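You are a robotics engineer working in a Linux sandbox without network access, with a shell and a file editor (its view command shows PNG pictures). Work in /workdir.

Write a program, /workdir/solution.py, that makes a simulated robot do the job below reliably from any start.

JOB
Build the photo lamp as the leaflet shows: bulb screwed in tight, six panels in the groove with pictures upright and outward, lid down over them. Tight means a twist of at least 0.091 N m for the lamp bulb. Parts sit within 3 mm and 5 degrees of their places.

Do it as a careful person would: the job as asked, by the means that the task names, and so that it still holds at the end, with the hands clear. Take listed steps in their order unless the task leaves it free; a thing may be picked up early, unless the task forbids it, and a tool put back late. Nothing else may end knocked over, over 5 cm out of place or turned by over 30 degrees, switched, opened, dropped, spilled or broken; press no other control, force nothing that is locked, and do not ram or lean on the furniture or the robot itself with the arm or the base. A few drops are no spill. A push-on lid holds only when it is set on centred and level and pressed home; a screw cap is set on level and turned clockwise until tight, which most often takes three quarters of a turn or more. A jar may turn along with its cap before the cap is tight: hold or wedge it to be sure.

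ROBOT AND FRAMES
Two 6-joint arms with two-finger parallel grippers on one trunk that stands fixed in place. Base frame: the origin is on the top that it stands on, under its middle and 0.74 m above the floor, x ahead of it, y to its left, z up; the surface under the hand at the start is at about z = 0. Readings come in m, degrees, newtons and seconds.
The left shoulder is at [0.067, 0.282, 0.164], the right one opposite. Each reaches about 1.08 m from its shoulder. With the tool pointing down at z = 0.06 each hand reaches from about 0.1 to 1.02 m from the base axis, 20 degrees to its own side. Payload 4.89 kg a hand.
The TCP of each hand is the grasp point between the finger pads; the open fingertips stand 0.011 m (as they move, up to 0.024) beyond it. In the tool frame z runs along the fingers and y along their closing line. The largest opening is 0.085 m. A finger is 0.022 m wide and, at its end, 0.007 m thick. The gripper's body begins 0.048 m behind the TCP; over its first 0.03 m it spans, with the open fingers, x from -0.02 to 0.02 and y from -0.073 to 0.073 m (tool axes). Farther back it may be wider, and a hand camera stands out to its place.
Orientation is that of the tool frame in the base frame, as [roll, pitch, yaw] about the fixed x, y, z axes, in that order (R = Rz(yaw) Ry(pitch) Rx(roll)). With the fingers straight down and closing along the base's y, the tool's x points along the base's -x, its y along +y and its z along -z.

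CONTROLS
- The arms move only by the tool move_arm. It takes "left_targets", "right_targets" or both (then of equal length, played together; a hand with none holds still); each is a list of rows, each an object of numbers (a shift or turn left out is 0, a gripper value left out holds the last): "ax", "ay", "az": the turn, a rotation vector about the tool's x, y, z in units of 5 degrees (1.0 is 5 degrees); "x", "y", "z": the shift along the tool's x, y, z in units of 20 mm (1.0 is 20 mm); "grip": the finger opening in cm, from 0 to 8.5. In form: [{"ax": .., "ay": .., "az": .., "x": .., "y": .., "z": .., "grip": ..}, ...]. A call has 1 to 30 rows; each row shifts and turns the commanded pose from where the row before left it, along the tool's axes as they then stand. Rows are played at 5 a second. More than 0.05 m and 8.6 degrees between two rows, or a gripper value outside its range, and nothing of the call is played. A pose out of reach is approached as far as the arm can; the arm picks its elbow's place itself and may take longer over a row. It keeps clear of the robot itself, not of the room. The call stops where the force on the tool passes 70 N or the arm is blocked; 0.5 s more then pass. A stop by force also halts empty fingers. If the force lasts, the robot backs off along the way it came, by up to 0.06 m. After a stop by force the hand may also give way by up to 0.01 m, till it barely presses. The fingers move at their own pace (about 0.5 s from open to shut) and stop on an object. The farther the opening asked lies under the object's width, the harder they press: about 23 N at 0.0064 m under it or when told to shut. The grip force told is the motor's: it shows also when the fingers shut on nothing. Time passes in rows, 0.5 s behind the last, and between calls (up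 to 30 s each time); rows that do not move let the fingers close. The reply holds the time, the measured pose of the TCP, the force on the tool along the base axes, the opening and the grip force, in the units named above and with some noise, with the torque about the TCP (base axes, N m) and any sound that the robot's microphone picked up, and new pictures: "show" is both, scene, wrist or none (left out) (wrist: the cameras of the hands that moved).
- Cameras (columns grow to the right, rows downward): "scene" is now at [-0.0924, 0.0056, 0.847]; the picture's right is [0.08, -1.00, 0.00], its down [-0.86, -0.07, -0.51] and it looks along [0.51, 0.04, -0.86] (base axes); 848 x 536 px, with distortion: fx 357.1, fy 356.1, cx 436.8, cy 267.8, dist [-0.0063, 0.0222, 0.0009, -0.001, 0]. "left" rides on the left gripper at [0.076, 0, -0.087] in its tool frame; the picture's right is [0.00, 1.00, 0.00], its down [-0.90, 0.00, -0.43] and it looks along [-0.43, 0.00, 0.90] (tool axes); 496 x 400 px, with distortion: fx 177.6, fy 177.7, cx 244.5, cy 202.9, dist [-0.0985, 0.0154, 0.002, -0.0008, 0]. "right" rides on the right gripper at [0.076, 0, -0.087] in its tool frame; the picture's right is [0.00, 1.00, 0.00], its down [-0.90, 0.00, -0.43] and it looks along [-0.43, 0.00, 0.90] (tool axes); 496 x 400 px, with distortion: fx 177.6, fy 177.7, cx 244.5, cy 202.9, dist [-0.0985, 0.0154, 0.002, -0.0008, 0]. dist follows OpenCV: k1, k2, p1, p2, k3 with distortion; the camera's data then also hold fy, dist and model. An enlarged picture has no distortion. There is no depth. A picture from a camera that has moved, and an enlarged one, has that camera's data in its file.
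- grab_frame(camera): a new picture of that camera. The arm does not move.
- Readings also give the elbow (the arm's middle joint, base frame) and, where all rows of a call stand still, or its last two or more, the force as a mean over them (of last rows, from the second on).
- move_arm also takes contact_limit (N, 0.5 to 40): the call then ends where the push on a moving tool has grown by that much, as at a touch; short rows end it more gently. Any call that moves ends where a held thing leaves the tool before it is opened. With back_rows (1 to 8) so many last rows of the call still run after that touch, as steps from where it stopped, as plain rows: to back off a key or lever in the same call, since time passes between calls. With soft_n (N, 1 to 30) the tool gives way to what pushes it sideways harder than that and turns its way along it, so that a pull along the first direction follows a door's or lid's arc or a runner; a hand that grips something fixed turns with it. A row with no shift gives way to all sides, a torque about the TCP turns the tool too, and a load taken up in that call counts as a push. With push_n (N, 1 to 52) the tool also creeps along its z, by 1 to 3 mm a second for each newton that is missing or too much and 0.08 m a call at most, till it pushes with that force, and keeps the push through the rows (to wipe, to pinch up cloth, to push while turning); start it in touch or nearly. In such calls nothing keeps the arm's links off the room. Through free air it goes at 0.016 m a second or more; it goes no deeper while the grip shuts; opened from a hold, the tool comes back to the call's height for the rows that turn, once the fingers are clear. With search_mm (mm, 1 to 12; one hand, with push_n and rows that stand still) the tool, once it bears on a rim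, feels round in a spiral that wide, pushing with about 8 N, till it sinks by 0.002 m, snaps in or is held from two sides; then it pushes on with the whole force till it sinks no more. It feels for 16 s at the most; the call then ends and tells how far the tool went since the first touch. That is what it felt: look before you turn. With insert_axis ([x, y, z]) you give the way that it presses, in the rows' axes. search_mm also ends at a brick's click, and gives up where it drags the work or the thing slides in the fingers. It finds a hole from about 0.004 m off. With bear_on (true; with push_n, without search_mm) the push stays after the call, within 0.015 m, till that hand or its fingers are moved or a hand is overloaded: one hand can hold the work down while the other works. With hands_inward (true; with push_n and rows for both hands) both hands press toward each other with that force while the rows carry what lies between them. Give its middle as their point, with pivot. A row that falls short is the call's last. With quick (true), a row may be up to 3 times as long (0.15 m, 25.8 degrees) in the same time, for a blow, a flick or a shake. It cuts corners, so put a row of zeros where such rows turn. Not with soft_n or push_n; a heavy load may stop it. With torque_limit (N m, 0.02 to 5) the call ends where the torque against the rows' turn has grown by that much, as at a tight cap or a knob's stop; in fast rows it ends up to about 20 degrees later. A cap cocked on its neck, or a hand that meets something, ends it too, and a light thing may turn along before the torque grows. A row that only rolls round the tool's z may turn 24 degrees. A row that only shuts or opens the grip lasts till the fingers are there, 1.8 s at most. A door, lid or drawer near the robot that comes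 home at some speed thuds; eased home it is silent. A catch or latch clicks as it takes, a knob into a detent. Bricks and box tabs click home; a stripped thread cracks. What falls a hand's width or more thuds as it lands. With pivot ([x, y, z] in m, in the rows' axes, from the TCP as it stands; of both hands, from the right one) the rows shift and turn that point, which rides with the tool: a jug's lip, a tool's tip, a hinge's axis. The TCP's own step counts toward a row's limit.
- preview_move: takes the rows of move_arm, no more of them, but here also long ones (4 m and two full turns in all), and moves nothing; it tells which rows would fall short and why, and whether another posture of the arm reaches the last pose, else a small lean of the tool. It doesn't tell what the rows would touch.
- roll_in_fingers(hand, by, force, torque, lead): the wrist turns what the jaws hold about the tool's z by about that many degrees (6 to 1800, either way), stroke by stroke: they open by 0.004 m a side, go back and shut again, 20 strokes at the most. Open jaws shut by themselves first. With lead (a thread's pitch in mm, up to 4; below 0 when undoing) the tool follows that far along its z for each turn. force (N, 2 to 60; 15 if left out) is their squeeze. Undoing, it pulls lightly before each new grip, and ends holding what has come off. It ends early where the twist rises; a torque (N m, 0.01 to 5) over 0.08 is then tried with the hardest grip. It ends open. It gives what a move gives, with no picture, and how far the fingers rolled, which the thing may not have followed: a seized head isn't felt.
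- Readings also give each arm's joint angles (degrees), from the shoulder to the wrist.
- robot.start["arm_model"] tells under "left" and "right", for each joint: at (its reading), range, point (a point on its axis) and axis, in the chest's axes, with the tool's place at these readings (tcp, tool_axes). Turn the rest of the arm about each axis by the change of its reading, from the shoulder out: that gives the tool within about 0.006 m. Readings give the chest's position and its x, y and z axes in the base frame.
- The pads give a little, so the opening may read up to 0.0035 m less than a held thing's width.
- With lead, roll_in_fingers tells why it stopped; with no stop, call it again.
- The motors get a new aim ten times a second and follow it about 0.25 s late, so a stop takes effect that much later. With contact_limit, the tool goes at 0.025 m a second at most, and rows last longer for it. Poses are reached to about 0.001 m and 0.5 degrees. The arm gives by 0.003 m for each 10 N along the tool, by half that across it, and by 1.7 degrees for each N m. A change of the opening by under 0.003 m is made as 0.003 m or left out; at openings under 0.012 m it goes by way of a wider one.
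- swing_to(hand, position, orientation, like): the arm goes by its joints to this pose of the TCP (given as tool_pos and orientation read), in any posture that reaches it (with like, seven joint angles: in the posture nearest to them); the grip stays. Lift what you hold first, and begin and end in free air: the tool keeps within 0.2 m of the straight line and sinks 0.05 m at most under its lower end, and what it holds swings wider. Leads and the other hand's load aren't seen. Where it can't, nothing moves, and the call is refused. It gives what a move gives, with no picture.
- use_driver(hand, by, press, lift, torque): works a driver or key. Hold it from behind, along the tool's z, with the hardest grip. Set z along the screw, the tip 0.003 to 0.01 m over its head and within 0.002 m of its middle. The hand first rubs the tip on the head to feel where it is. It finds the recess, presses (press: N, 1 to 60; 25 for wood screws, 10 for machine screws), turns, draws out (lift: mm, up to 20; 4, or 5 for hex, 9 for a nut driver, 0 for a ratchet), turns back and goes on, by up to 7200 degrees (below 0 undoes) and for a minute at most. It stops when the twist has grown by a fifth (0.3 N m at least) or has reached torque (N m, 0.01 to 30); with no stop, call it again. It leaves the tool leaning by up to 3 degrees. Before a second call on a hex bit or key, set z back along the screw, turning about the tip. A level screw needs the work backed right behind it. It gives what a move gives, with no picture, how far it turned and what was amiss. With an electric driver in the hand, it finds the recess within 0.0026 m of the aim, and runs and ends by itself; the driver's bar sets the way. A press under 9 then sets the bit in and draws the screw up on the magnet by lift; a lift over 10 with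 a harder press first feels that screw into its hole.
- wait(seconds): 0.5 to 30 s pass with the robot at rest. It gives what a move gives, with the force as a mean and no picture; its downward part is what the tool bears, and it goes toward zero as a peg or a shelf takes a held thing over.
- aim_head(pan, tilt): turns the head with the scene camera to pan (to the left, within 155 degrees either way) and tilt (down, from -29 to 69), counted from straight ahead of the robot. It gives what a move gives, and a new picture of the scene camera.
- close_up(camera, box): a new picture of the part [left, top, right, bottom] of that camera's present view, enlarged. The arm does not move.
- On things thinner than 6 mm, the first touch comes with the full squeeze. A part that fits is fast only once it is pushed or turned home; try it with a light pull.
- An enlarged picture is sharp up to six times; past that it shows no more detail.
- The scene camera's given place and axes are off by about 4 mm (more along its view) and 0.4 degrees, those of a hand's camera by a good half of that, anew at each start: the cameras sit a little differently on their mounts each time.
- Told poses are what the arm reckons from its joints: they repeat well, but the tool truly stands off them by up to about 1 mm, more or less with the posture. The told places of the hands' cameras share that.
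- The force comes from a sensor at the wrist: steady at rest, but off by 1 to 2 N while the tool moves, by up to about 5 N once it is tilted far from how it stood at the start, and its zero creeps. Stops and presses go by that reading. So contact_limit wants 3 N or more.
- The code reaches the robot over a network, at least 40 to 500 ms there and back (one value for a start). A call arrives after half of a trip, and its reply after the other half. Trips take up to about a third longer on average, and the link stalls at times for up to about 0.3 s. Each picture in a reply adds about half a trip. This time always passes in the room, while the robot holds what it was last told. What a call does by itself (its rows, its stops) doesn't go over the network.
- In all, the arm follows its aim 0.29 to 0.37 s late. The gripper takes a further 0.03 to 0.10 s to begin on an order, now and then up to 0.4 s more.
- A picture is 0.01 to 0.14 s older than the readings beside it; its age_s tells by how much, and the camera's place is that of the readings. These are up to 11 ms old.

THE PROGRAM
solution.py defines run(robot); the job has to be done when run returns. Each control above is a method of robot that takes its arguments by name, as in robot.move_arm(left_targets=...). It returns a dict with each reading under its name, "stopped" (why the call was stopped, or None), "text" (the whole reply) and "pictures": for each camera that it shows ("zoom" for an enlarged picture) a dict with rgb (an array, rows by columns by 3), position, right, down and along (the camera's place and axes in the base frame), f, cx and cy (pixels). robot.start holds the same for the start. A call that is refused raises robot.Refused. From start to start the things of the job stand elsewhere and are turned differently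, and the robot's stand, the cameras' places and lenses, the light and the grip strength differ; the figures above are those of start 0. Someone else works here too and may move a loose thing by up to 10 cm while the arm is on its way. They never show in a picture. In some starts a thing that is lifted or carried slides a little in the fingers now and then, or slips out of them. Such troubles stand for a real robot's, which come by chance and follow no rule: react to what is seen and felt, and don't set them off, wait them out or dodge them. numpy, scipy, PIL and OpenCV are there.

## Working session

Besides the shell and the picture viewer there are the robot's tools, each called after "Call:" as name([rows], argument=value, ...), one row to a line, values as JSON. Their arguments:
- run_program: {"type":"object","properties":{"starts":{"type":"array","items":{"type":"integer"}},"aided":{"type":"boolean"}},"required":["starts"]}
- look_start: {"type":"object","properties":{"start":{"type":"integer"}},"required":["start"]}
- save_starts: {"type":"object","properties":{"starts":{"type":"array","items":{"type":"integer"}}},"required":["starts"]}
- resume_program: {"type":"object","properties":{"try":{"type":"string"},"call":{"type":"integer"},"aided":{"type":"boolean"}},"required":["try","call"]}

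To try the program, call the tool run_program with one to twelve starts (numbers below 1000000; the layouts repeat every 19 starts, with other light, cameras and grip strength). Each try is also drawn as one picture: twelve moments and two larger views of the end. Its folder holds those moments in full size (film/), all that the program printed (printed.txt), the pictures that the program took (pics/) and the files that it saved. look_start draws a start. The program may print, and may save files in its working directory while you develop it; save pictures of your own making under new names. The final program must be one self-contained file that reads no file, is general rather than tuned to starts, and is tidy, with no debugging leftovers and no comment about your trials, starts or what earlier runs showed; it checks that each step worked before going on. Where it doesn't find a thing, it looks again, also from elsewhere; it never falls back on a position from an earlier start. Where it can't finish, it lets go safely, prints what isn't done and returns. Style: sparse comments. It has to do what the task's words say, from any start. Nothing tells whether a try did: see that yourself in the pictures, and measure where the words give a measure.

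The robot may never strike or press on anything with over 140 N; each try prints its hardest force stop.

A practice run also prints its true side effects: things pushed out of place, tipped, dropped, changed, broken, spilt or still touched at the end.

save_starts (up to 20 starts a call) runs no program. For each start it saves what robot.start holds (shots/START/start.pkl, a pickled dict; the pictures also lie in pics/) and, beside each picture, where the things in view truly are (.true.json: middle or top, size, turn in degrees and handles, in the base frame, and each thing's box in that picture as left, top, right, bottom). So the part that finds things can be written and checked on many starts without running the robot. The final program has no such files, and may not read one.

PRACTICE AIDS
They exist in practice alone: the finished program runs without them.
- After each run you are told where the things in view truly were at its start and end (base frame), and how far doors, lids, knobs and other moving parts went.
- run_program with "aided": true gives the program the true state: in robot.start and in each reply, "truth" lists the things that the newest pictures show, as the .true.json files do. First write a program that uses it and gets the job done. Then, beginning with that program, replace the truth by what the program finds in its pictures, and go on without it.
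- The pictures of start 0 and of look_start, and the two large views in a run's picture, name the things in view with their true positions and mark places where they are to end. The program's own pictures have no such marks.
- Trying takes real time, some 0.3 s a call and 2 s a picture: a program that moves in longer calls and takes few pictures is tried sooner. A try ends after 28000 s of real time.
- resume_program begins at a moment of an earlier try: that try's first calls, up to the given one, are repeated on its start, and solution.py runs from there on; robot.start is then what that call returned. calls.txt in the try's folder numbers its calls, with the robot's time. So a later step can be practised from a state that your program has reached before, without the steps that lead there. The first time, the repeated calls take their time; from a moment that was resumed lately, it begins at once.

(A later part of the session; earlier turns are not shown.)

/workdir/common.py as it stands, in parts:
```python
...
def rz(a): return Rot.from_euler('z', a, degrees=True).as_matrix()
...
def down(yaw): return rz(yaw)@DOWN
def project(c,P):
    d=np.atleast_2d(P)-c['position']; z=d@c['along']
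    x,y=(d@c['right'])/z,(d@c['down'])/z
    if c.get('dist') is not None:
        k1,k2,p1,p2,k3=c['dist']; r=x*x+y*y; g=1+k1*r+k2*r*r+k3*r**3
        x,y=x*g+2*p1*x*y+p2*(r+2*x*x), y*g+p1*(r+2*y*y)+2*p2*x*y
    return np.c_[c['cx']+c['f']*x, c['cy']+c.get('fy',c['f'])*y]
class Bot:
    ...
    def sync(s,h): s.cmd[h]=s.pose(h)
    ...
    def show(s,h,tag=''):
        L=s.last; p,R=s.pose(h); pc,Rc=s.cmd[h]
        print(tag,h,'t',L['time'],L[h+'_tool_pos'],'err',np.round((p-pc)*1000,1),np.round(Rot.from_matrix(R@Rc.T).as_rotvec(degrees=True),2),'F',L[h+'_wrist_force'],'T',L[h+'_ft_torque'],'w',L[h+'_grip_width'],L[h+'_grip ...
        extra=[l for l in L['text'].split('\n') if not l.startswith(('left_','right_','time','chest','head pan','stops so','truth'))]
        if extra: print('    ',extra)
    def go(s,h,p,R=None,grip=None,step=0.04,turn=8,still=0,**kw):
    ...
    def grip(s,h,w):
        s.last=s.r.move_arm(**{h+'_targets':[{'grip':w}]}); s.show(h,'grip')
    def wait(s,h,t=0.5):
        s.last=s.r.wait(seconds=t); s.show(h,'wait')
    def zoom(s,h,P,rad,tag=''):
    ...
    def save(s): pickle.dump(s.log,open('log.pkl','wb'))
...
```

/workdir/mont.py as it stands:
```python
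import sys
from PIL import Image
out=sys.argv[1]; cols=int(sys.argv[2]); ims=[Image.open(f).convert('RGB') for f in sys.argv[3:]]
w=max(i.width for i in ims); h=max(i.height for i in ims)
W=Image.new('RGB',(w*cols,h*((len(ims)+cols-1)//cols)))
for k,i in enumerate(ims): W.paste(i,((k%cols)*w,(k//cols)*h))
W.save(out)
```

Call:
run_program(starts=[0], aided=true)

```text
start 0: the program ran to its end; ended at 57 s after 52 calls; force stops 0; side effects: none; picture: runs/003_start0/film.png
truly, at the start (base frame, m): photo lamp base middle [0.227, 0.008, 0.02], turned -19.0 degrees; photo panel middle [0.142, 0.278, 0.054], turned -92.0 degrees; photo panel middle [0.194, 0.276, 0.054], turned -92.0 degrees; photo panel middle [0.252, 0.274, 0.054], turned -92.0 degrees; photo panel middle [0.138, 0.178, 0.054], turned -92.0 degrees; photo panel middle [0.19, 0.176, 0.054], turned -92.0 degrees; photo panel middle [0.248, 0.174, 0.054], turned -92.0 degrees; photo lamp lid middle [0.153, -0.249, 0.026], turned -4.0 degrees; lamp bulb middle [0.142, -0.13, 0.043], turned -89.0 degrees; photo lamp leaflet middle [0.489, -0.004, 0.133], turned -83.0 degrees; panel board middle [0.193, 0.226, 0.012], turned -92.0 degrees; lid board middle [0.188, -0.224, 0.012], turned -89.0 degrees
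truly, at the end (base frame, m): photo lamp base middle [0.227, 0.008, 0.02], turned -19.0 degrees; photo panel middle [0.142, 0.278, 0.054], turned -92.0 degrees; photo panel middle [0.194, 0.276, 0.054], turned -92.0 degrees; photo panel middle [0.252, 0.274, 0.054], turned -92.0 degrees; photo panel middle [0.138, 0.178, 0.054], turned -92.0 degrees; photo panel middle [0.19, 0.176, 0.054], turned -92.0 degrees; photo panel middle [0.248, 0.174, 0.054], turned -92.0 degrees; photo lamp lid middle [0.153, -0.249, 0.026], turned -4.0 degrees; lamp bulb middle [0.142, -0.13, 0.043], turned -89.0 degrees; lid board middle [0.188, -0.224, 0.012], turned -89.0 degrees; panel board middle [0.193, 0.226, 0.012], turned -92.0 degrees; photo lamp leaflet middle [0.489, -0.004, 0.133], turned -83.0 degrees
.027, 0.1293] err [-0.3 -0.4 -0.7] [ 0.09 -0.05 -0.  ] F [0.3, 0.3, -0.3] T [-0.04, 0.06, 0.0] w 0.0853 0.1 
wait right t 39.6 [0.2067, -0.027, 0.1293] err [-0.3 -0.4 -0.7] [ 0.09 -0.05 -0.  ] F [0.4, 0.3, -0.4] T [-0.04, 0.07, 0.0] w 0.0853 0.0 
[50.9, -4.0, 0.0, 127.6, 123.7, 90.0, 170.8]
go right t 41.1 [0.2266, 0.0075, 0.1996] err [-0.4 -0.5 -0.4] [ 0.09 -0.05  0.1 ] F [-0.1, 0.3, -0.5] T [-0.05, -0.04, 0.0] w 0.0853 0.0 
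     ["right joints allow a turn about the tool's z of: [0.0, -340.0]"]
wait right t 42.2 [0.2266, 0.0074, 0.1995] err [-0.4 -0.6 -0.5] [ 0.09 -0.05 -0.  ] F [0.1, 0.0, -0.5] T [-0.01, 0.01, 0.0] w 0.0853 0.1 
wait right t 43.3 [0.2266, 0.0074, 0.1994] err [-0.4 -0.6 -0.6] [ 0.09 -0.05 -0.  ] F [0.1, 0.2, -0.6] T [-0.03, 0.0, -0.01] w 0.0853 0.0 
[51.7, -3.4, 0.0, 115.4, 112.1, 90.0, 171.6]
go right t 47.2 [0.2704, -0.0508, 0.1993] err [ 0.4 -0.8 -0.7] [-0.   0.1 -0. ] F [0.0, -0.2, -0.5] T [0.02, 0.01, 0.01] w 0.0853 0.0 
     ["right joints allow a turn about the tool's z of: [130.0, -210.0]"]
go right t 48.7 [0.2004, -0.1304, 0.1193] err [ 0.4 -0.4 -0.7] [ 0.1 -0.  -0.2] F [0.4, 0.3, -0.4] T [-0.05, 0.06, 0.01] w 0.0853 0.0 
     ["right joints allow a turn about the tool's z of: [130.0, -210.0]"]
wait right t 49.8 [0.2004, -0.1303, 0.1194] err [ 0.4 -0.3 -0.6] [ 0.   0.1 -0.2] F [0.6, 0.1, -0.5] T [-0.02, 0.09, 0.01] w 0.0853 0.1 
go right t 51.1 [0.2399, -0.1007, 0.0994] err [-0.1 -0.7 -0.6] [-0.2  0.2 -0.1] F [0.3, 0.2, -0.2] T [-0.05, 0.03, 0.01] w 0.0853 0.1 
     ["right joints allow a turn about the tool's z of: [130.0, -210.0]"]
wait right t 52.2 [0.2398, -0.1007, 0.0996] err [-0.2 -0.7 -0.4] [ 0.   0.1 -0.1] F [-0.2, 0.2, 0.2] T [-0.04, -0.02, 0.01] w 0.0853 0.0 
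go right t 53.6 [0.3, -0.1999, 0.1199] err [ 0.   0.1 -0.1] [ 0.3  0.2 -0.1] F [0.1, 0.7, -0.5] T [-0.11, 0.03, 0.01] w 0.0853 0.0 
     ["right joints allow a turn about the tool's z of: [150.0, -190.0]"]
wait right t 54.7 [0.3002, -0.2005, 0.1199] err [ 0.2 -0.5 -0.1] [ 0.   0.1 -0.1] F [0.3, 0.3, -0.2] T [-0.05, 0.05, 0.01] w 0.0853 0.1 
go right t 56.0 [0.22, -0.2004, 0.1196] err [ 0.  -0.4 -0.4] [-0.  -0.1 -0.2] F [1.0, -0.3, 0.0] T [0.05, 0.15, 0.0] w 0.0853 0.0 
     ["right joints allow a turn about the tool's z of: [150.0, -200.0]"]
wait right t 57.1 [0.2201, -0.2004, 0.1195] err [ 0.1 -0.4 -0.5] [ 0.   0.1 -0.1] F [1.3, -0.3, 0.0] T [0.04, 0.19, 0.01] w 0.0853 0.1 
['stopped', 'text', '2.08 times; it has an f, cx and cy of its own', 'truth', 'pictures']
```

```bash
cd /workdir; d=$(ls -d runs/* | tail -1); ls $d; cat $d/printed.txt | cut -c1-200; python3 mont.py m1.png 4 $d/pics/*zoom.png
```

```text
calls.txt
film
film.png
log.pkl
pics
printed.txt
solution.py
go right t 1.3 [0.2995, -0.0007, 0.3001] err [-0.5 -0.7  0.1] [ 0.1 -0.1  0. ] F [0.1, 0.7, -0.3] T [-0.11, 0.02, 0.0] w 0.0853 0.0 
     ["right joints allow a turn about the tool's z of: [130.0, -220.0]"]
wait right t 2.4 [0.2998, -0.0005, 0.2998] err [-0.2 -0.5 -0.2] [0. 0. 0.] F [0.1, 0.9, 0.1] T [-0.13, 0.02, 0.01] w 0.0853 0.0 
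wait right t 4.0 [0.2998, -0.0005, 0.2998] err [-0.2 -0.5 -0.2] [0. 0. 0.] F [0.4, 0.8, 0.0] T [-0.12, 0.05, 0.0] w 0.0853 0.0 
go right t 5.5 [0.287, 0.0078, 0.1595] err [-0.  -0.2 -0.5] [-0.1  0.  -0. ] F [-0.1, -0.1, 0.7] T [0.02, -0.01, 0.02] w 0.0853 0.1 
     ["right joints allow a turn about the tool's z of: [130.0, -220.0]"]
wait right t 6.6 [0.2869, 0.0076, 0.1596] err [-0.1 -0.4 -0.4] [ 0. -0. -0.] F [-0.2, -0.1, 0.5] T [0.02, -0.02, 0.01] w 0.0853 0.0 
wait right t 7.7 [0.2869, 0.0077, 0.1596] err [-0.1 -0.3 -0.4] [ 0. -0. -0.] F [0.0, -0.3, 0.2] T [0.04, -0.01, 0.02] w 0.0853 0.0 
[46.0, 2.8, 0.0, 115.7, 118.5, 90.0, 46.0]
go right t 9.0 [0.2271, 0.0082, 0.1201] err [0.1 0.2 0.1] [ 0.  -0.2 -0. ] F [0.5, -0.3, -0.2] T [0.04, 0.08, 0.01] w 0.0853 0.1 
     ["right joints allow a turn about the tool's z of: [120.0, -220.0]"]
wait right t 10.1 [0.2274, 0.008, 0.1202] err [0.4 0.  0.2] [-0.  0. -0.] F [0.4, -0.2, -0.2] T [0.03, 0.06, 0.01] w 0.0853 0.0 
wait right t 11.2 [0.2274, 0.008, 0.1202] err [0.4 0.  0.2] [-0.  0. -0.] F [0.4, -0.3, -0.4] T [0.04, 0.06, 0.01] w 0.0853 0.1 
[51.7, 2.6, 0.0, 122.7, 125.3, 90.0, 51.7]
go right t 12.6 [0.3274, 0.0373, 0.1292] err [ 0.4 -0.7 -0.8] [-0.1  0.2  0. ] F [-0.7, -0.3, -0.3] T [0.03, -0.1, 0.01] w 0.0853 0.1 
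     ["right joints allow a turn about the tool's z of: [130.0, -220.0]"]
wait right t 13.7 [0.327, 0.0373, 0.1293] err [ 0.  -0.7 -0.7] [ 0. -0. -0.] F [-0.4, -0.4, -0.4] T [0.04, -0.06, 0.02] w 0.0853 0.0 
wait right t 14.8 [0.327, 0.0373, 0.1293] err [ 0.  -0.7 -0.7] [ 0. -0. -0.] F [-0.9, 0.0, -0.2] T [-0.02, -0.12, 0.01] w 0.0853 0.1 
[45.1, 11.0, 0.0, 111.3, 122.4, 90.0, 45.1]
go right t 17.3 [0.2519, 0.0515, 0.1298] err [-0.1  0.2 -0.2] [-0.  -0.  -0.1] F [-0.2, 0.2, -0.5] T [-0.02, -0.04, 0.0] w 0.0853 0.1 
     ["right joints allow a turn about the tool's z of: [180.0, -160.0]"]
wait right t 18.4 [0.2519, 0.0511, 0.1298] err [-0.1 -0.2 -0.2] [ 0.09 -0.05  0.  ] F [0.3, 0.2, -0.7] T [-0.01, 0.04, 0.01] w 0.0853 0.0 
wait right t 19.5 [0.2519, 0.0511, 0.1298] err [-0.1 -0.2 -0.2] [ 0.09 -0.05  0.  ] F [0.1, 0.3, -0.1] T [-0.04, 0.0, 0.0] w 0.0853 0.1 
[52.5, 8.3, 0.0, 114.6, 122.9, 90.0, -7.4]
go right t 22.0 [0.2269, 0.0077, 0.1296] err [-0.1 -0.3 -0.4] [ 0.14 -0.04 -0.  ] F [0.5, 0.6, 0.0] T [-0.09, 0.07, -0.01] w 0.0853 0.0 
     ["right joints allow a turn about the tool's z of: [240.0, -100.0]"]
wait right t 23.1 [0.2269, 0.0079, 0.1296] err [-0.1 -0.1 -0.4] [ 0.14 -0.04 -0.1 ] F [0.4, 0.8, -0.1] T [-0.12, 0.06, 0.0] w 0.0853 0.0 
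wait right t 24.2 [0.2269, 0.0079, 0.1296] err [-0.1 -0.1 -0.4] [ 0.14 -0.04 -0.1 ] F [0.6, 0.7, -0.1] T [-0.1, 0.09, -0.01] w 0.0853 0.0 
[51.7, 1.7, 0.0, 122.0, 123.8, 89.9, -68.2]
go right t 28.1 [0.2772, -0.0523, 0.13] err [ 0.2 -0.3  0. ] [-0.  -0.1 -0.1] F [0.1, 0.0, -0.2] T [-0.02, 0.02, 0.0] w 0.0853 0.0 
     ["right joints allow a turn about the tool's z of: [130.0, -210.0]"]
wait right t 29.2 [0.2771, -0.0522, 0.1299] err [ 0.1 -0.2 -0.1] [-0.  -0.1  0. ] F [0.1, 0.1, -0.1] T [-0.03, 0.01, -0.01] w 0.0853 0.1 
wait right t 30.3 [0.2771, -0.0522, 0.1299] err [ 0.1 -0.2 -0.1] [-0.  -0.1  0. ] F [0.0, 0.1, -0.4] T [-0.02, 0.02, 0.0] w 0.0853 0.1 
[41.2, -2.8, 0.0, 126.4, 123.6, 90.1, 41.2]
go right t 32.8 [0.237, -0.0094, 0.1292] err [-0.  -0.1 -0.8] [-0.07 -0.27  0.2 ] F [0.6, 0.1, -0.2] T [-0.01, 0.07, 0.01] w 0.0853 0.1 
     ["right joints allow a turn about the tool's z of: [60.0, -280.0]"]
wait right t 33.9 [0.2371, -0.0094, 0.1294] err [ 0.1 -0.1 -0.6] [ 0.01 -0.22  0.3 ] F [0.3, 0.0, -0.2] T [0.01, 0.02, 0.01] w 0.0853 0.1 
wait right t 35.0 [0.2371, -0.0094, 0.1294] err [ 0.1 -0.1 -0.6] [ 0.01 -0.22  0.3 ] F [0.4, 0.1, -0.2] T [-0.01, 0.03, 0.0] w 0.0853 0.0 
[49.3, 0.0, 0.0, 123.7, 123.9, 90.1, 109.0]
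go right t 37.4 [0.2067, -0.027, 0.1293] err [-0.3 -0.4 -0.7] [ 0.09 -0.05 -0.1 ] F [0.4, 0.5, -0.4] T [-0.08, 0.06, 0.0] w 0.0853 0.1 
     ["right joints allow a turn about the tool's z of: [0.0, -340.0]"]
wait right t 38.5 [0.2067, -0.027, 0.1293] err [-0.3 -0.4 -0.7] [ 0.09 -0.05 -0.  ] F [0.3, 0.3, -0.3] T [-0.04, 0.06, 0.0] w 0.0853 0.1 
wait right t 39.6 [0.2067, -0.027, 0.1293] err [-0.3 -0.4 -0.7] [ 0.09 -0.05 -0.  ] F [0.4, 0.3, -0.4] T [-0.04, 0.07, 0.0] w 0.0853 0.0 
[50.9, -4.0, 0.0, 127.6, 123.7, 90.0, 170.8]
go right t 41.1 [0.2266, 0.0075, 0.1996] err [-0.4 -0.5 -0.4] [ 0.09 -0.05  0.1 ] F [-0.1, 0.3, -0.5] T [-0.05, -0.04, 0.0] w 0.0853 0.0 
     ["right joints allow a turn about the tool's z of: [0.0, -340.0]"]
wait right t 42.2 [0.2266, 0.0074, 0.1995] err [-0.4 -0.6 -0.5] [ 0.09 -0.05 -0.  ] F [0.1, 0.0, -0.5] T [-0.01, 0.01, 0.0] w 0.0853 0.1 
wait right t 43.3 [0.2266, 0.0074, 0.1994] err [-0.4 -0.6 -0.6] [ 0.09 -0.05 -0.  ] F [0.1, 0.2, -0.6] T [-0.03, 0.0, -0.01] w 0.0853 0.0 
[51.7, -3.4, 0.0, 115.4, 112.1, 90.0, 171.6]
go right t 47.2 [0.2704, -0.0508, 0.1993] err [ 0.4 -0.8 -0.7] [-0.   0.1 -0. ] F [0.0, -0.2, -0.5] T [0.02, 0.01, 0.01] w 0.0853 0.0 
     ["right joints allow a turn about the tool's z of: [130.0, -210.0]"]
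go right t 48.7 [0.2004, -0.1304, 0.1193] err [ 0.4 -0.4 -0.7] [ 0.1 -0.  -0.2] F [0.4, 0.3, -0.4] T [-0.05, 0.06, 0.01] w 0.0853 0.0 
     ["right joints allow a turn about the tool's z of: [130.0, -210.0]"]
wait right t 49.8 [0.2004, -0.1303, 0.1194] err [ 0.4 -0.3 -0.6] [ 0.   0.1 -0.2] F [0.6, 0.1, -0.5] T [-0.02, 0.09, 0.01] w 0.0853 0.1 
go right t 51.1 [0.2399, -0.1007, 0.0994] err [-0.1 -0.7 -0.6] [-0.2  0.2 -0.1] F [0.3, 0.2, -0.2] T [-0.05, 0.03, 0.01] w 0.0853 0.1 
     ["right joints allow a turn about the tool's z of: [130.0, -210.0]"]
wait right t 52.2 [0.2398, -0.1007, 0.0996] err [-0.2 -0.7 -0.4] [ 0.   0.1 -0.1] F [-0.2, 0.2, 0.2] T [-0.04, -0.02, 0.01] w 0.0853 0.0 
go right t 53.6 [0.3, -0.1999, 0.1199] err [ 0.   0.1 -0.1] [ 0.3  0.2 -0.1] F [0.1, 0.7, -0.5] T [-0.11, 0.03, 0.01] w 0.0853 0.0 
     ["right joints allow a turn about the tool's z of: [150.0, -190.0]"]
wait right t 54.7 [0.3002, -0.2005, 0.1199] err [ 0.2 -0.5 -0.1] [ 0.   0.1 -0.1] F [0.3, 0.3, -0.2] T [-0.05, 0.05, 0.01] w 0.0853 0.1 
go right t 56.0 [0.22, -0.2004, 0.1196] err [ 0.  -0.4 -0.4] [-0.  -0.1 -0.2] F [1.0, -0.3, 0.0] T [0.05, 0.15, 0.0] w 0.0853 0.0 
     ["right joints allow a turn about the tool's z of: [150.0, -200.0]"]
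wait right t 57.1 [0.2201, -0.2004, 0.1195] err [ 0.1 -0.4 -0.5] [ 0.   0.1 -0.1] F [1.3, -0.3, 0.0] T [0.04, 0.19, 0.01] w 0.0853 0.1 
['stopped', 'text', '2.08 times; it has an f, cx and cy of its own', 'truth', 'pictures']
```

View /workdir/m1.png

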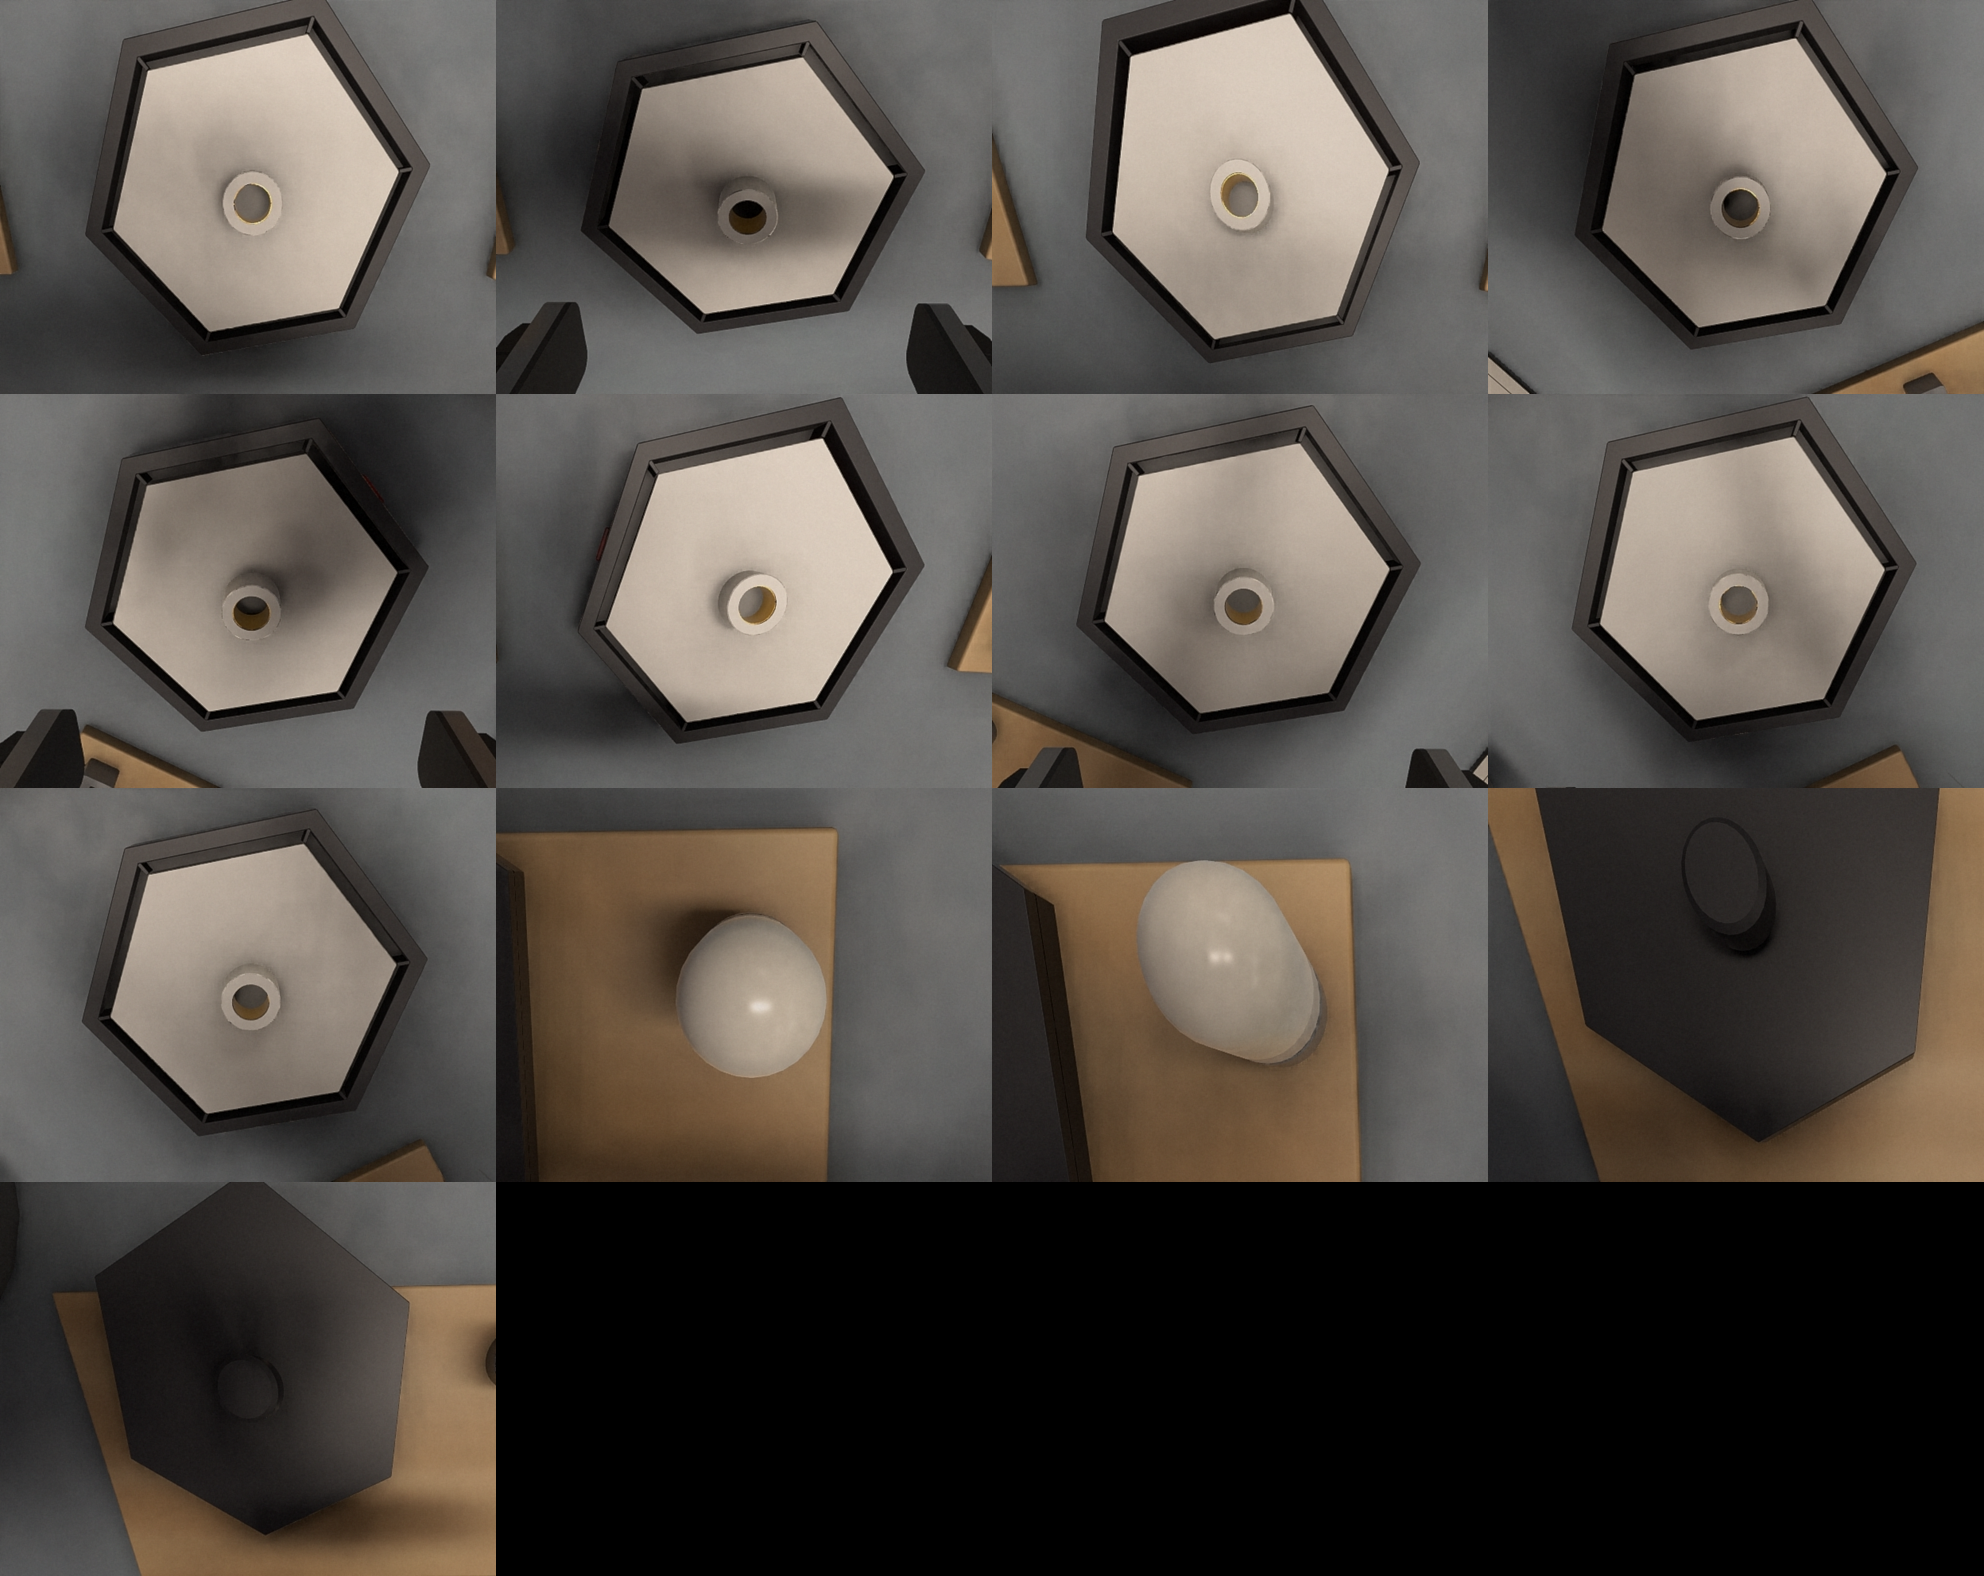

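```bash
cd /workdir; cat > geo1.py <<'EOF'
from common import *
from scipy.optimize import least_squares
from scipy.ndimage import map_coordinates, gaussian_filter1d
log=[l for l in pickle.load(open('runs/003_start0/log.pkl','rb')) if l['tag']=='base']
def hexpts(ap,z,n=20,m=0.85):
    P=[];T=[]
    for k in range(6):
        R=rz(30+60*k)
        for s in np.linspace(-m,m,n): P.append(R@[ap,s*ap*np.tan(np.pi/6),z]);T.append(R@[0,1,0])
    return np.array(P),np.array(T)
def circ(r,z,n=60):
    a=np.linspace(0,2*np.pi,n,endpoint=False)
    return np.c_[r*np.cos(a),r*np.sin(a),z+0*a],np.c_[-np.sin(a),np.cos(a),0*a]
def cam(c,x):
    A=np.c_[c['right'],c['down'],c['along']]
    A2=A@Rot.from_rotvec(x[3:6]).as_matrix()
    return dict(c,position=c['position']+A@x[:3],right=A2[:,0],down=A2[:,1],along=A2[:,2],f=c['f']*(1+x[6]))
def edges(c,P,T,w,sign):
    g=np.log(c['rgb'].astype(float).mean(2)+10) if 0 else c['rgb'].astype(float).mean(2)
    u=project(c,P);t=project(c,P+1e-4*T)-u;t/=np.linalg.norm(t,axis=1)[:,None];n=np.c_[-t[:,1],t[:,0]]
    s=np.arange(-w,w+.01,.25)
    Q=u[:,None]+s[None,:,None]*n[:,None]
    pr=sum(map_coordinates(g,[Q[...,1]+k*t[:,1:2],Q[...,0]+k*t[:,0:1]],order=1,mode='nearest') for k in (-1,0,1))/3
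    d=gaussian_filter1d(pr,3,axis=1,order=1,mode='nearest')*4
    d=np.abs(d) if sign==0 else d*sign
    i=d[:,1:-1].argmax(1)+1;r=np.arange(len(i))
    a,b,cc=d[r,i-1],d[r,i],d[r,i+1]
    off=s[i]+.25*np.clip(.5*(a-cc)/(a-2*b+cc-1e-9),-1,1)
    H,W=g.shape
    ok=(b>3)&(u[:,0]>5)&(u[:,0]<W-5)&(u[:,1]>5)&(u[:,1]<H-5)
    return u+off[:,None]*n,n,ok
x=np.r_[np.zeros(7),0.227,0.008,-19,0.0525,0.026]
def model(x):
    P,T=hexpts(x[10],x[11]);R=rz(x[9]);return P@R.T+[x[7],x[8],0],T@R.T
for w in (14,6,3,3):
    obs=[edges(cam(l['pic'],x),*model(x),w,-1) for l in log]
    def res(x):
        P,T=model(x)
        return np.concatenate([(((project(cam(l['pic'],x),P)-q)*n).sum(1))[ok] for l,(q,n,ok) in zip(log,obs)]+[[x[6]*1e4]])
    r=least_squares(res,x,loss='soft_l1',f_scale=0.5,x_scale='jac');x=r.x
    print(np.round(x[:3]*1000,2),np.degrees(x[3:6]).round(3),x[6].round(4),x[7:].round(5),np.sqrt(np.mean(r.fun**2)),len(r.fun))
for l,(q,n,ok) in zip(log,obs):
    def res(y):
        xx=x.copy();xx[7:10]=y[:3];xx[11]=y[3]
        return (((project(cam(l['pic'],x),model(xx)[0])-q)*n).sum(1))[ok]
    r=least_squares(res,np.r_[x[7:10],x[11]],x_scale='jac');print(np.round((r.x-np.r_[x[7:10],x[11]])*[1e3,1e3,1,1e3],2),np.sqrt(np.mean(r.fun**2)).round(2))
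R=rz(x[9]);c0=np.array([x[7],x[8],0])
for name,fn,y,sg in [('outer',hexpts,[0.065,0.026],0),('groove out',hexpts,[0.0585,0.026],1),('sock in',circ,[0.0075,0.04],0),('sock out',circ,[0.012,0.04],0)]:
    for w in (4,2,2):
        def mod(y):
            P,T=fn(*y);return P@R.T+c0,T@R.T
        obs=[edges(cam(l['pic'],x),*mod(y),w,sg) for l in log]
        r=least_squares(lambda y:np.concatenate([(((project(cam(l['pic'],x),mod(y)[0])-q)*n).sum(1))[ok] for l,(q,n,ok) in zip(log,obs)]),y,loss='cauchy',f_scale=0.3,x_scale='jac');y=r.x
    print(name,y.round(5),np.median(abs(r.fun)),len(r.fun))
for l in log[:3]:
    p,Rr=l['pose'];c=l['pic'];print((Rr.T@(c['position']-p)).round(4),(Rr.T@c['along']).round(4),(Rr.T@c['right']).round(4),c['f'],c['cx'],c['cy'],l['box'])
np.save('x0.npy',x)
EOF
python3 geo1.py
```

```text
[ -0.44  13.83 -29.34] [-0.113 -0.07  -0.107] 0.0 [ 2.264500e-01  9.130000e-03 -1.919088e+01  5.357000e-02  5.878000e-02] 0.3105398759856188 1081
[ -0.43  14.03 -29.79] [-0.114 -0.072 -0.111] 0.0 [ 2.264600e-01  9.140000e-03 -1.919433e+01  5.358000e-02  5.927000e-02] 0.3072833528034198 1081
[ -0.43  14.04 -29.8 ] [-0.114 -0.072 -0.111] 0.0 [ 2.264600e-01  9.140000e-03 -1.919444e+01  5.358000e-02  5.928000e-02] 0.3072975565168624 1081
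[ -0.43  14.04 -29.8 ] [-0.114 -0.072 -0.111] 0.0 [ 2.264600e-01  9.140000e-03 -1.919444e+01  5.358000e-02  5.928000e-02] 0.3072976901244655 1081
[ 0.06  0.16 -0.02  0.  ] 0.19
[0.16 0.1  0.01 0.19] 0.21
[-0.02  0.01  0.03 -0.01] 0.15
[ 0.   -0.23 -0.   -0.07] 0.15
[-0.09 -0.1  -0.04  0.05] 0.17
[ 0.03 -0.13  0.01  0.09] 0.21
[-0.01  0.06 -0.02  0.04] 0.15
[-0.14  0.02  0.01 -0.23] 0.11
[-0.01  0.05 -0.02  0.05] 0.1
outer [0.063   0.03327] 1.1580001387495393 525
groove out [0.05847 0.04528] 0.27899041077656084 107
sock in [0.00758 0.04075] 0.8510951367961498 247
sock out [0.01108 0.04247] 0.759146255106774 309
[ 0.0759  0.0009 -0.0876] [-4.297e-01  8.000e-04  9.030e-01] [ 3.e-04  1.e+00 -8.e-04] 483.0 248.9 391.2 [175, 70, 313, 204]
[ 0.0757  0.0009 -0.0877] [-4.299e-01  7.000e-04  9.028e-01] [ 4.e-04  1.e+00 -6.e-04] 459.2 248.9 226.6 [170, 119, 318, 266]
[ 0.0757  0.0009 -0.0874] [-4.296e-01  9.000e-04  9.030e-01] [ 6.e-04  1.e+00 -7.e-04] 371.1 319.1 442.2 [131, 21, 300, 180]
```

```bash
cd /workdir; sed -i 's/+\[\[x\[6\]\*1e4\]\]/+[[x[6]*1e4,(x[2]*0.902-x[1]*0.431)*1e4]]/' geo1.py; python3 geo1.py | grep -v '^\[ *[-0-9. ]*\] 0\.[0-9]*$' | head -9
```

```text
[-0.54 -0.18 -0.09] [-0.13  -0.046 -0.095] 0.0 [ 2.264600e-01  9.170000e-03 -1.919085e+01  5.356000e-02  2.641000e-02] 0.31752666633599985 1082
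[-0.53 -0.19 -0.09] [-0.132 -0.048 -0.1  ] 0.0 [ 2.264700e-01  9.170000e-03 -1.919492e+01  5.356000e-02  2.641000e-02] 0.31459341236377636 1082
[-0.53 -0.19 -0.09] [-0.132 -0.048 -0.1  ] 0.0 [ 2.264700e-01  9.170000e-03 -1.919506e+01  5.356000e-02  2.641000e-02] 0.314650329690552 1082
[-0.53 -0.19 -0.09] [-0.132 -0.048 -0.1  ] 0.0 [ 2.264700e-01  9.170000e-03 -1.919506e+01  5.356000e-02  2.641000e-02] 0.3146506779092859 1082
outer [0.06506 0.02573] 0.2938023865666494 1037
groove out [0.05869 0.02557] 0.19722526036074403 1061
sock in [0.0074  0.04258] 0.3305801780982518 540
sock out [0.01177 0.04175] 0.3074176902185035 531
[ 0.0759  0.0009 -0.0876] [-4.297e-01  8.000e-04  9.030e-01] [ 3.e-04  1.e+00 -8.e-04] 483.0 248.9 391.2 [175, 70, 313, 204]
```

```bash
cd /workdir
sed -i "s/'stops so','truth'))\]/'stops so','truth','left joints allow','right joints allow'))]/" common.py
cat >> common.py <<'EOF'
_p=print
def print(*a):
    with open('out.txt','a') as f: _p(*a,file=f)
EOF
cat common.py > solution.py; cat >> solution.py <<'EOF'
def run(robot):
    b=Bot(robot); h='right'
    B=np.array([0.2265,0.0092,0])
    b.go(h,[0.2,-0.13,0.2],grip=5)
    b.go(h,[0.1418,-0.129,0.12],down(90)); b.zoom(h,[0.142,-0.13,0.04],0.05)
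    b.go(h,[0.1418,-0.129,0.063],step=0.02); b.grip(h,0); b.zoom(h,[0.142,-0.13,0.04],0.05)
    b.go(h,[0.1418,-0.129,0.12],step=0.02); b.wait(h); b.zoom(h,[0.142,-0.13,0.1],0.05)
    b.go(h,B+[0,0,0.11],down(120));b.wait(h);b.zoom(h,B+[0,0,0.06],0.06)
    b.go(h,B+[0,0,0.096]);b.wait(h)
    b.go(h,B+[0,0,0.075],step=0.002,contact_limit=4);b.wait(h);b.zoom(h,B+[0,0,0.04],0.04)
    for i in range(10):
        p,R=b.cmd[h]
        b.go(h,p,rz(-20)@R,turn=10,push_n=4,torque_limit=0.1)
    b.zoom(h,B+[0,0,0.04],0.07)
    for i in range(2):
        b.last=robot.roll_in_fingers(hand=h,by=720,force=15,torque=0.12,lead=2.8); b.show(h,'roll'); print(b.last[h+'_joint angles']);b.sync(h)
        b.zoom(h,B+[0,0,0.04],0.07)
    p,R=b.cmd[h]
    b.go(h,p+[0,0,0.08],grip=5)
    b.zoom(h,B+[0,0,0.04],0.07)
EOF
```

```text
(no output)
```

Call:
run_program(starts=[0], aided=true)

```text
start 0: the program ran to its end; ended at 105 s after 34 calls; force stops 0; side effects: none; picture: runs/004_start0/film.png
truly, at the start (base frame, m): photo lamp base middle [0.227, 0.008, 0.02], turned -19.0 degrees; photo panel middle [0.142, 0.278, 0.054], turned -92.0 degrees; photo panel middle [0.194, 0.276, 0.054], turned -92.0 degrees; photo panel middle [0.252, 0.274, 0.054], turned -92.0 degrees; photo panel middle [0.138, 0.178, 0.054], turned -92.0 degrees; photo panel middle [0.19, 0.176, 0.054], turned -92.0 degrees; photo panel middle [0.248, 0.174, 0.054], turned -92.0 degrees; photo lamp lid middle [0.153, -0.249, 0.026], turned -4.0 degrees; lamp bulb middle [0.142, -0.13, 0.043], turned -89.0 degrees; photo lamp leaflet middle [0.489, -0.004, 0.133], turned -83.0 degrees; panel board middle [0.193, 0.226, 0.012], turned -92.0 degrees; lid board middle [0.188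, -0.224, 0.012], turned -89.0 degrees
truly, at the end (base frame, m): photo lamp base middle [0.225, 0.008, 0.02], turned -22.0 degrees; photo panel middle [0.142, 0.278, 0.054], turned -92.0 degrees; photo panel middle [0.194, 0.276, 0.054], turned -92.0 degrees; photo panel middle [0.252, 0.274, 0.054], turned -92.0 degrees; photo panel middle [0.138, 0.178, 0.054], turned -92.0 degrees; photo panel middle [0.19, 0.176, 0.054], turned -92.0 degrees; photo panel middle [0.248, 0.174, 0.054], turned -92.0 degrees; photo lamp lid middle [0.153, -0.249, 0.026], turned -4.0 degrees; lamp bulb middle [0.225, 0.008, 0.06], turned -55.0 degrees; photo lamp leaflet middle [0.489, -0.004, 0.133], turned -83.0 degrees; panel board middle [0.193, 0.226, 0.012], turned -92.0 degrees; lid board middle [0.188, -0.224, 0.012], turned -89.0 degrees
```

```bash
cd /workdir; d=$(ls -d runs/* | tail -1); cat $d/out.txt | cut -c1-400; python3 mont.py m1.png 3 $d/pics/*zoom.png
```

```text
go right t 2.1 [0.2, -0.1299, 0.2] err [0.  0.1 0. ] [ 0.2 -0.2  0. ] F [0.4, 0.3, -0.3] T [-0.04, 0.07, 0.01] w 0.0504 0.0 
go right t 5.2 [0.1417, -0.1293, 0.1193] err [-0.1 -0.3 -0.7] [-0.2 -0.1  0. ] F [0.1, 0.1, 0.4] T [-0.02, 0.02, 0.01] w 0.0504 0.1 
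go right t 6.7 [0.142, -0.129, 0.0627] err [ 0.2  0.  -0.3] [-0.2  0.  -0.1] F [0.3, 0.1, 0.5] T [-0.01, 0.04, 0.02] w 0.0504 0.1 
grip right t 7.8 [0.142, -0.1291, 0.0626] err [ 0.2 -0.1 -0.4] [-0.1  0.  -0.1] F [0.1, 0.1, 0.4] T [-0.01, -0.02, 0.02] w 0.026 22.4 
go right t 9.2 [0.1416, -0.1293, 0.12] err [-0.2 -0.3  0. ] [-0.2  0.  -0.1] F [0.0, 0.3, -0.9] T [-0.04, 0.0, -0.01] w 0.026 22.3 
wait right t 10.3 [0.1416, -0.1293, 0.1198] err [-0.2 -0.3 -0.2] [-0.2  0.  -0.1] F [0.3, 0.2, -1.0] T [-0.03, 0.04, -0.01] w 0.026 22.5 
go right t 12.2 [0.2266, 0.0092, 0.1094] err [ 0.1  0.  -0.6] [-0.14  0.04  0.1 ] F [-0.3, 0.1, -0.1] T [-0.03, -0.06, 0.0] w 0.026 22.5 
wait right t 13.3 [0.2266, 0.0089, 0.1096] err [ 0.1 -0.3 -0.4] [-0.09 -0.05  0.1 ] F [-0.5, 0.3, -0.3] T [-0.05, -0.07, -0.01] w 0.026 23.3 
go right t 14.4 [0.2268, 0.009, 0.0961] err [ 0.3 -0.2  0.1] [-0.09 -0.05  0.1 ] F [-0.2, 0.4, 0.0] T [-0.07, -0.02, 0.01] w 0.026 23.0 
wait right t 15.5 [0.2268, 0.0089, 0.0962] err [ 0.3 -0.3  0.2] [-0.09 -0.05  0.1 ] F [0.0, 0.4, -0.1] T [-0.05, 0.0, 0.01] w 0.026 23.0 
go right t 17.3 [0.2267, 0.0088, 0.0879] err [ 0.2 -0.4 12.9] [-0.09 -0.05  0.1 ] F [0.2, 0.6, 0.5] T [-0.11, 0.03, 0.02] w 0.026 23.1 stopped in row 6 (right hand): the force on the tool changed by as much as was asked; the commanded pose now lies on the row's line, as far along as the tool got
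     ["stopped in row 6 (right hand): the force on the tool changed by as much as was asked; the commanded pose now lies on the row's line, as far along as the tool got"]
wait right t 18.4 [0.2267, 0.0088, 0.0879] err [0. 0. 0.] [0. 0. 0.] F [0.4, 0.1, 0.3] T [-0.05, 0.05, 0.01] w 0.026 23.2 
go right t 19.6 [0.227, 0.0089, 0.0878] err [ 0.3  0.1 -0.1] [ 0.  -0.  -0.1] F [-0.6, -1.3, 5.1] T [-0.02, 0.01, 0.04] w 0.026 22.4 
go right t 20.8 [0.2272, 0.0089, 0.0876] err [ 0.2  0.  -0.2] [-0.02 -0.1  -0.1 ] F [3.2, -1.0, 4.9] T [0.0, 0.1, 0.04] w 0.026 23.1 
go right t 21.9 [0.2275, 0.0089, 0.0878] err [0.3 0.  0.2] [-0.  -0.   0.1] F [3.4, -0.9, 5.2] T [-0.06, 0.07, 0.04] w 0.026 23.1 
go right t 23.0 [0.2277, 0.0088, 0.0876] err [ 0.2 -0.1 -0.2] [ 0.06 -0.08  0.1 ] F [3.6, -0.3, 2.4] T [-0.04, 0.1, 0.03] w 0.026 22.4 
go right t 24.1 [0.2279, 0.0085, 0.0874] err [ 0.2 -0.3 -0.2] [ 0.09  0.03 -0.1 ] F [2.8, -0.9, 5.0] T [-0.06, 0.04, 0.03] w 0.026 22.8 
go right t 25.2 [0.2275, 0.0083, 0.0871] err [-0.4 -0.2 -0.3] [-0.1 -0.1 -0.1] F [3.4, -3.7, 3.6] T [-0.05, 0.05, 0.04] w 0.026 22.6 
go right t 26.3 [0.2273, 0.008, 0.0869] err [-0.2 -0.3 -0.2] [0.03 0.09 0.2 ] F [2.6, -4.8, 2.9] T [0.09, -0.2, 0.04] w 0.026 22.9 
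go right t 27.4 [0.227, 0.0078, 0.0869] err [-0.3 -0.2  0. ] [ 0.01 -0.14 -0.1 ] F [2.8, -3.4, 3.1] T [-0.08, -0.04, 0.03] w 0.026 22.8 
go right t 28.7 [0.2268, 0.0077, 0.0868] err [-0.2 -0.1 -0.1] [-0.05  0.09 -0.2 ] F [-0.2, -3.7, 3.4] T [0.04, -0.16, 0.02] w 0.026 22.5 
go right t 29.8 [0.2265, 0.0081, 0.0865] err [-0.3  0.4 -0.3] [0.  0.  0.2] F [-0.7, -3.5, 3.4] T [0.05, -0.25, 0.03] w 0.026 22.9 
roll right t 79.0 [0.2248, 0.0082, 0.0821] err [-1.7  0.1 -4.4] [ 0.81 -0.57 -0.1 ] F [0.3, -0.4, -0.8] T [0.05, 0.04, 0.0] w 0.0387 0.0 
     ['fingers rolled: 720.0', 'strokes: 5']
[51.9, 6.1, 0.0, 126.2, 133.1, 89.9, 132.0]
roll right t 103.5 [0.2255, 0.0076, 0.0814] err [ 0.7 -0.6 -0.7] [-0.96 -0.49 81.9 ] F [0.0, 0.2, -0.5] T [-0.03, 0.0, 0.01] w 0.0387 0.1 the twist at the wrist rose to the torque asked for
     ['fingers rolled: 152.0', 'strokes: 3', 'stopped: the twist at the wrist rose to the torque asked for']
[51.9, 6.4, 0.0, 125.9, 132.6, 90.1, 50.2]
go right t 104.7 [0.2252, 0.0074, 0.1615] err [-0.3 -0.2  0.1] [ 0.1 -0.1 -0.1] F [0.2, 0.1, -0.9] T [-0.03, 0.03, -0.01] w 0.0497 0.1 
```

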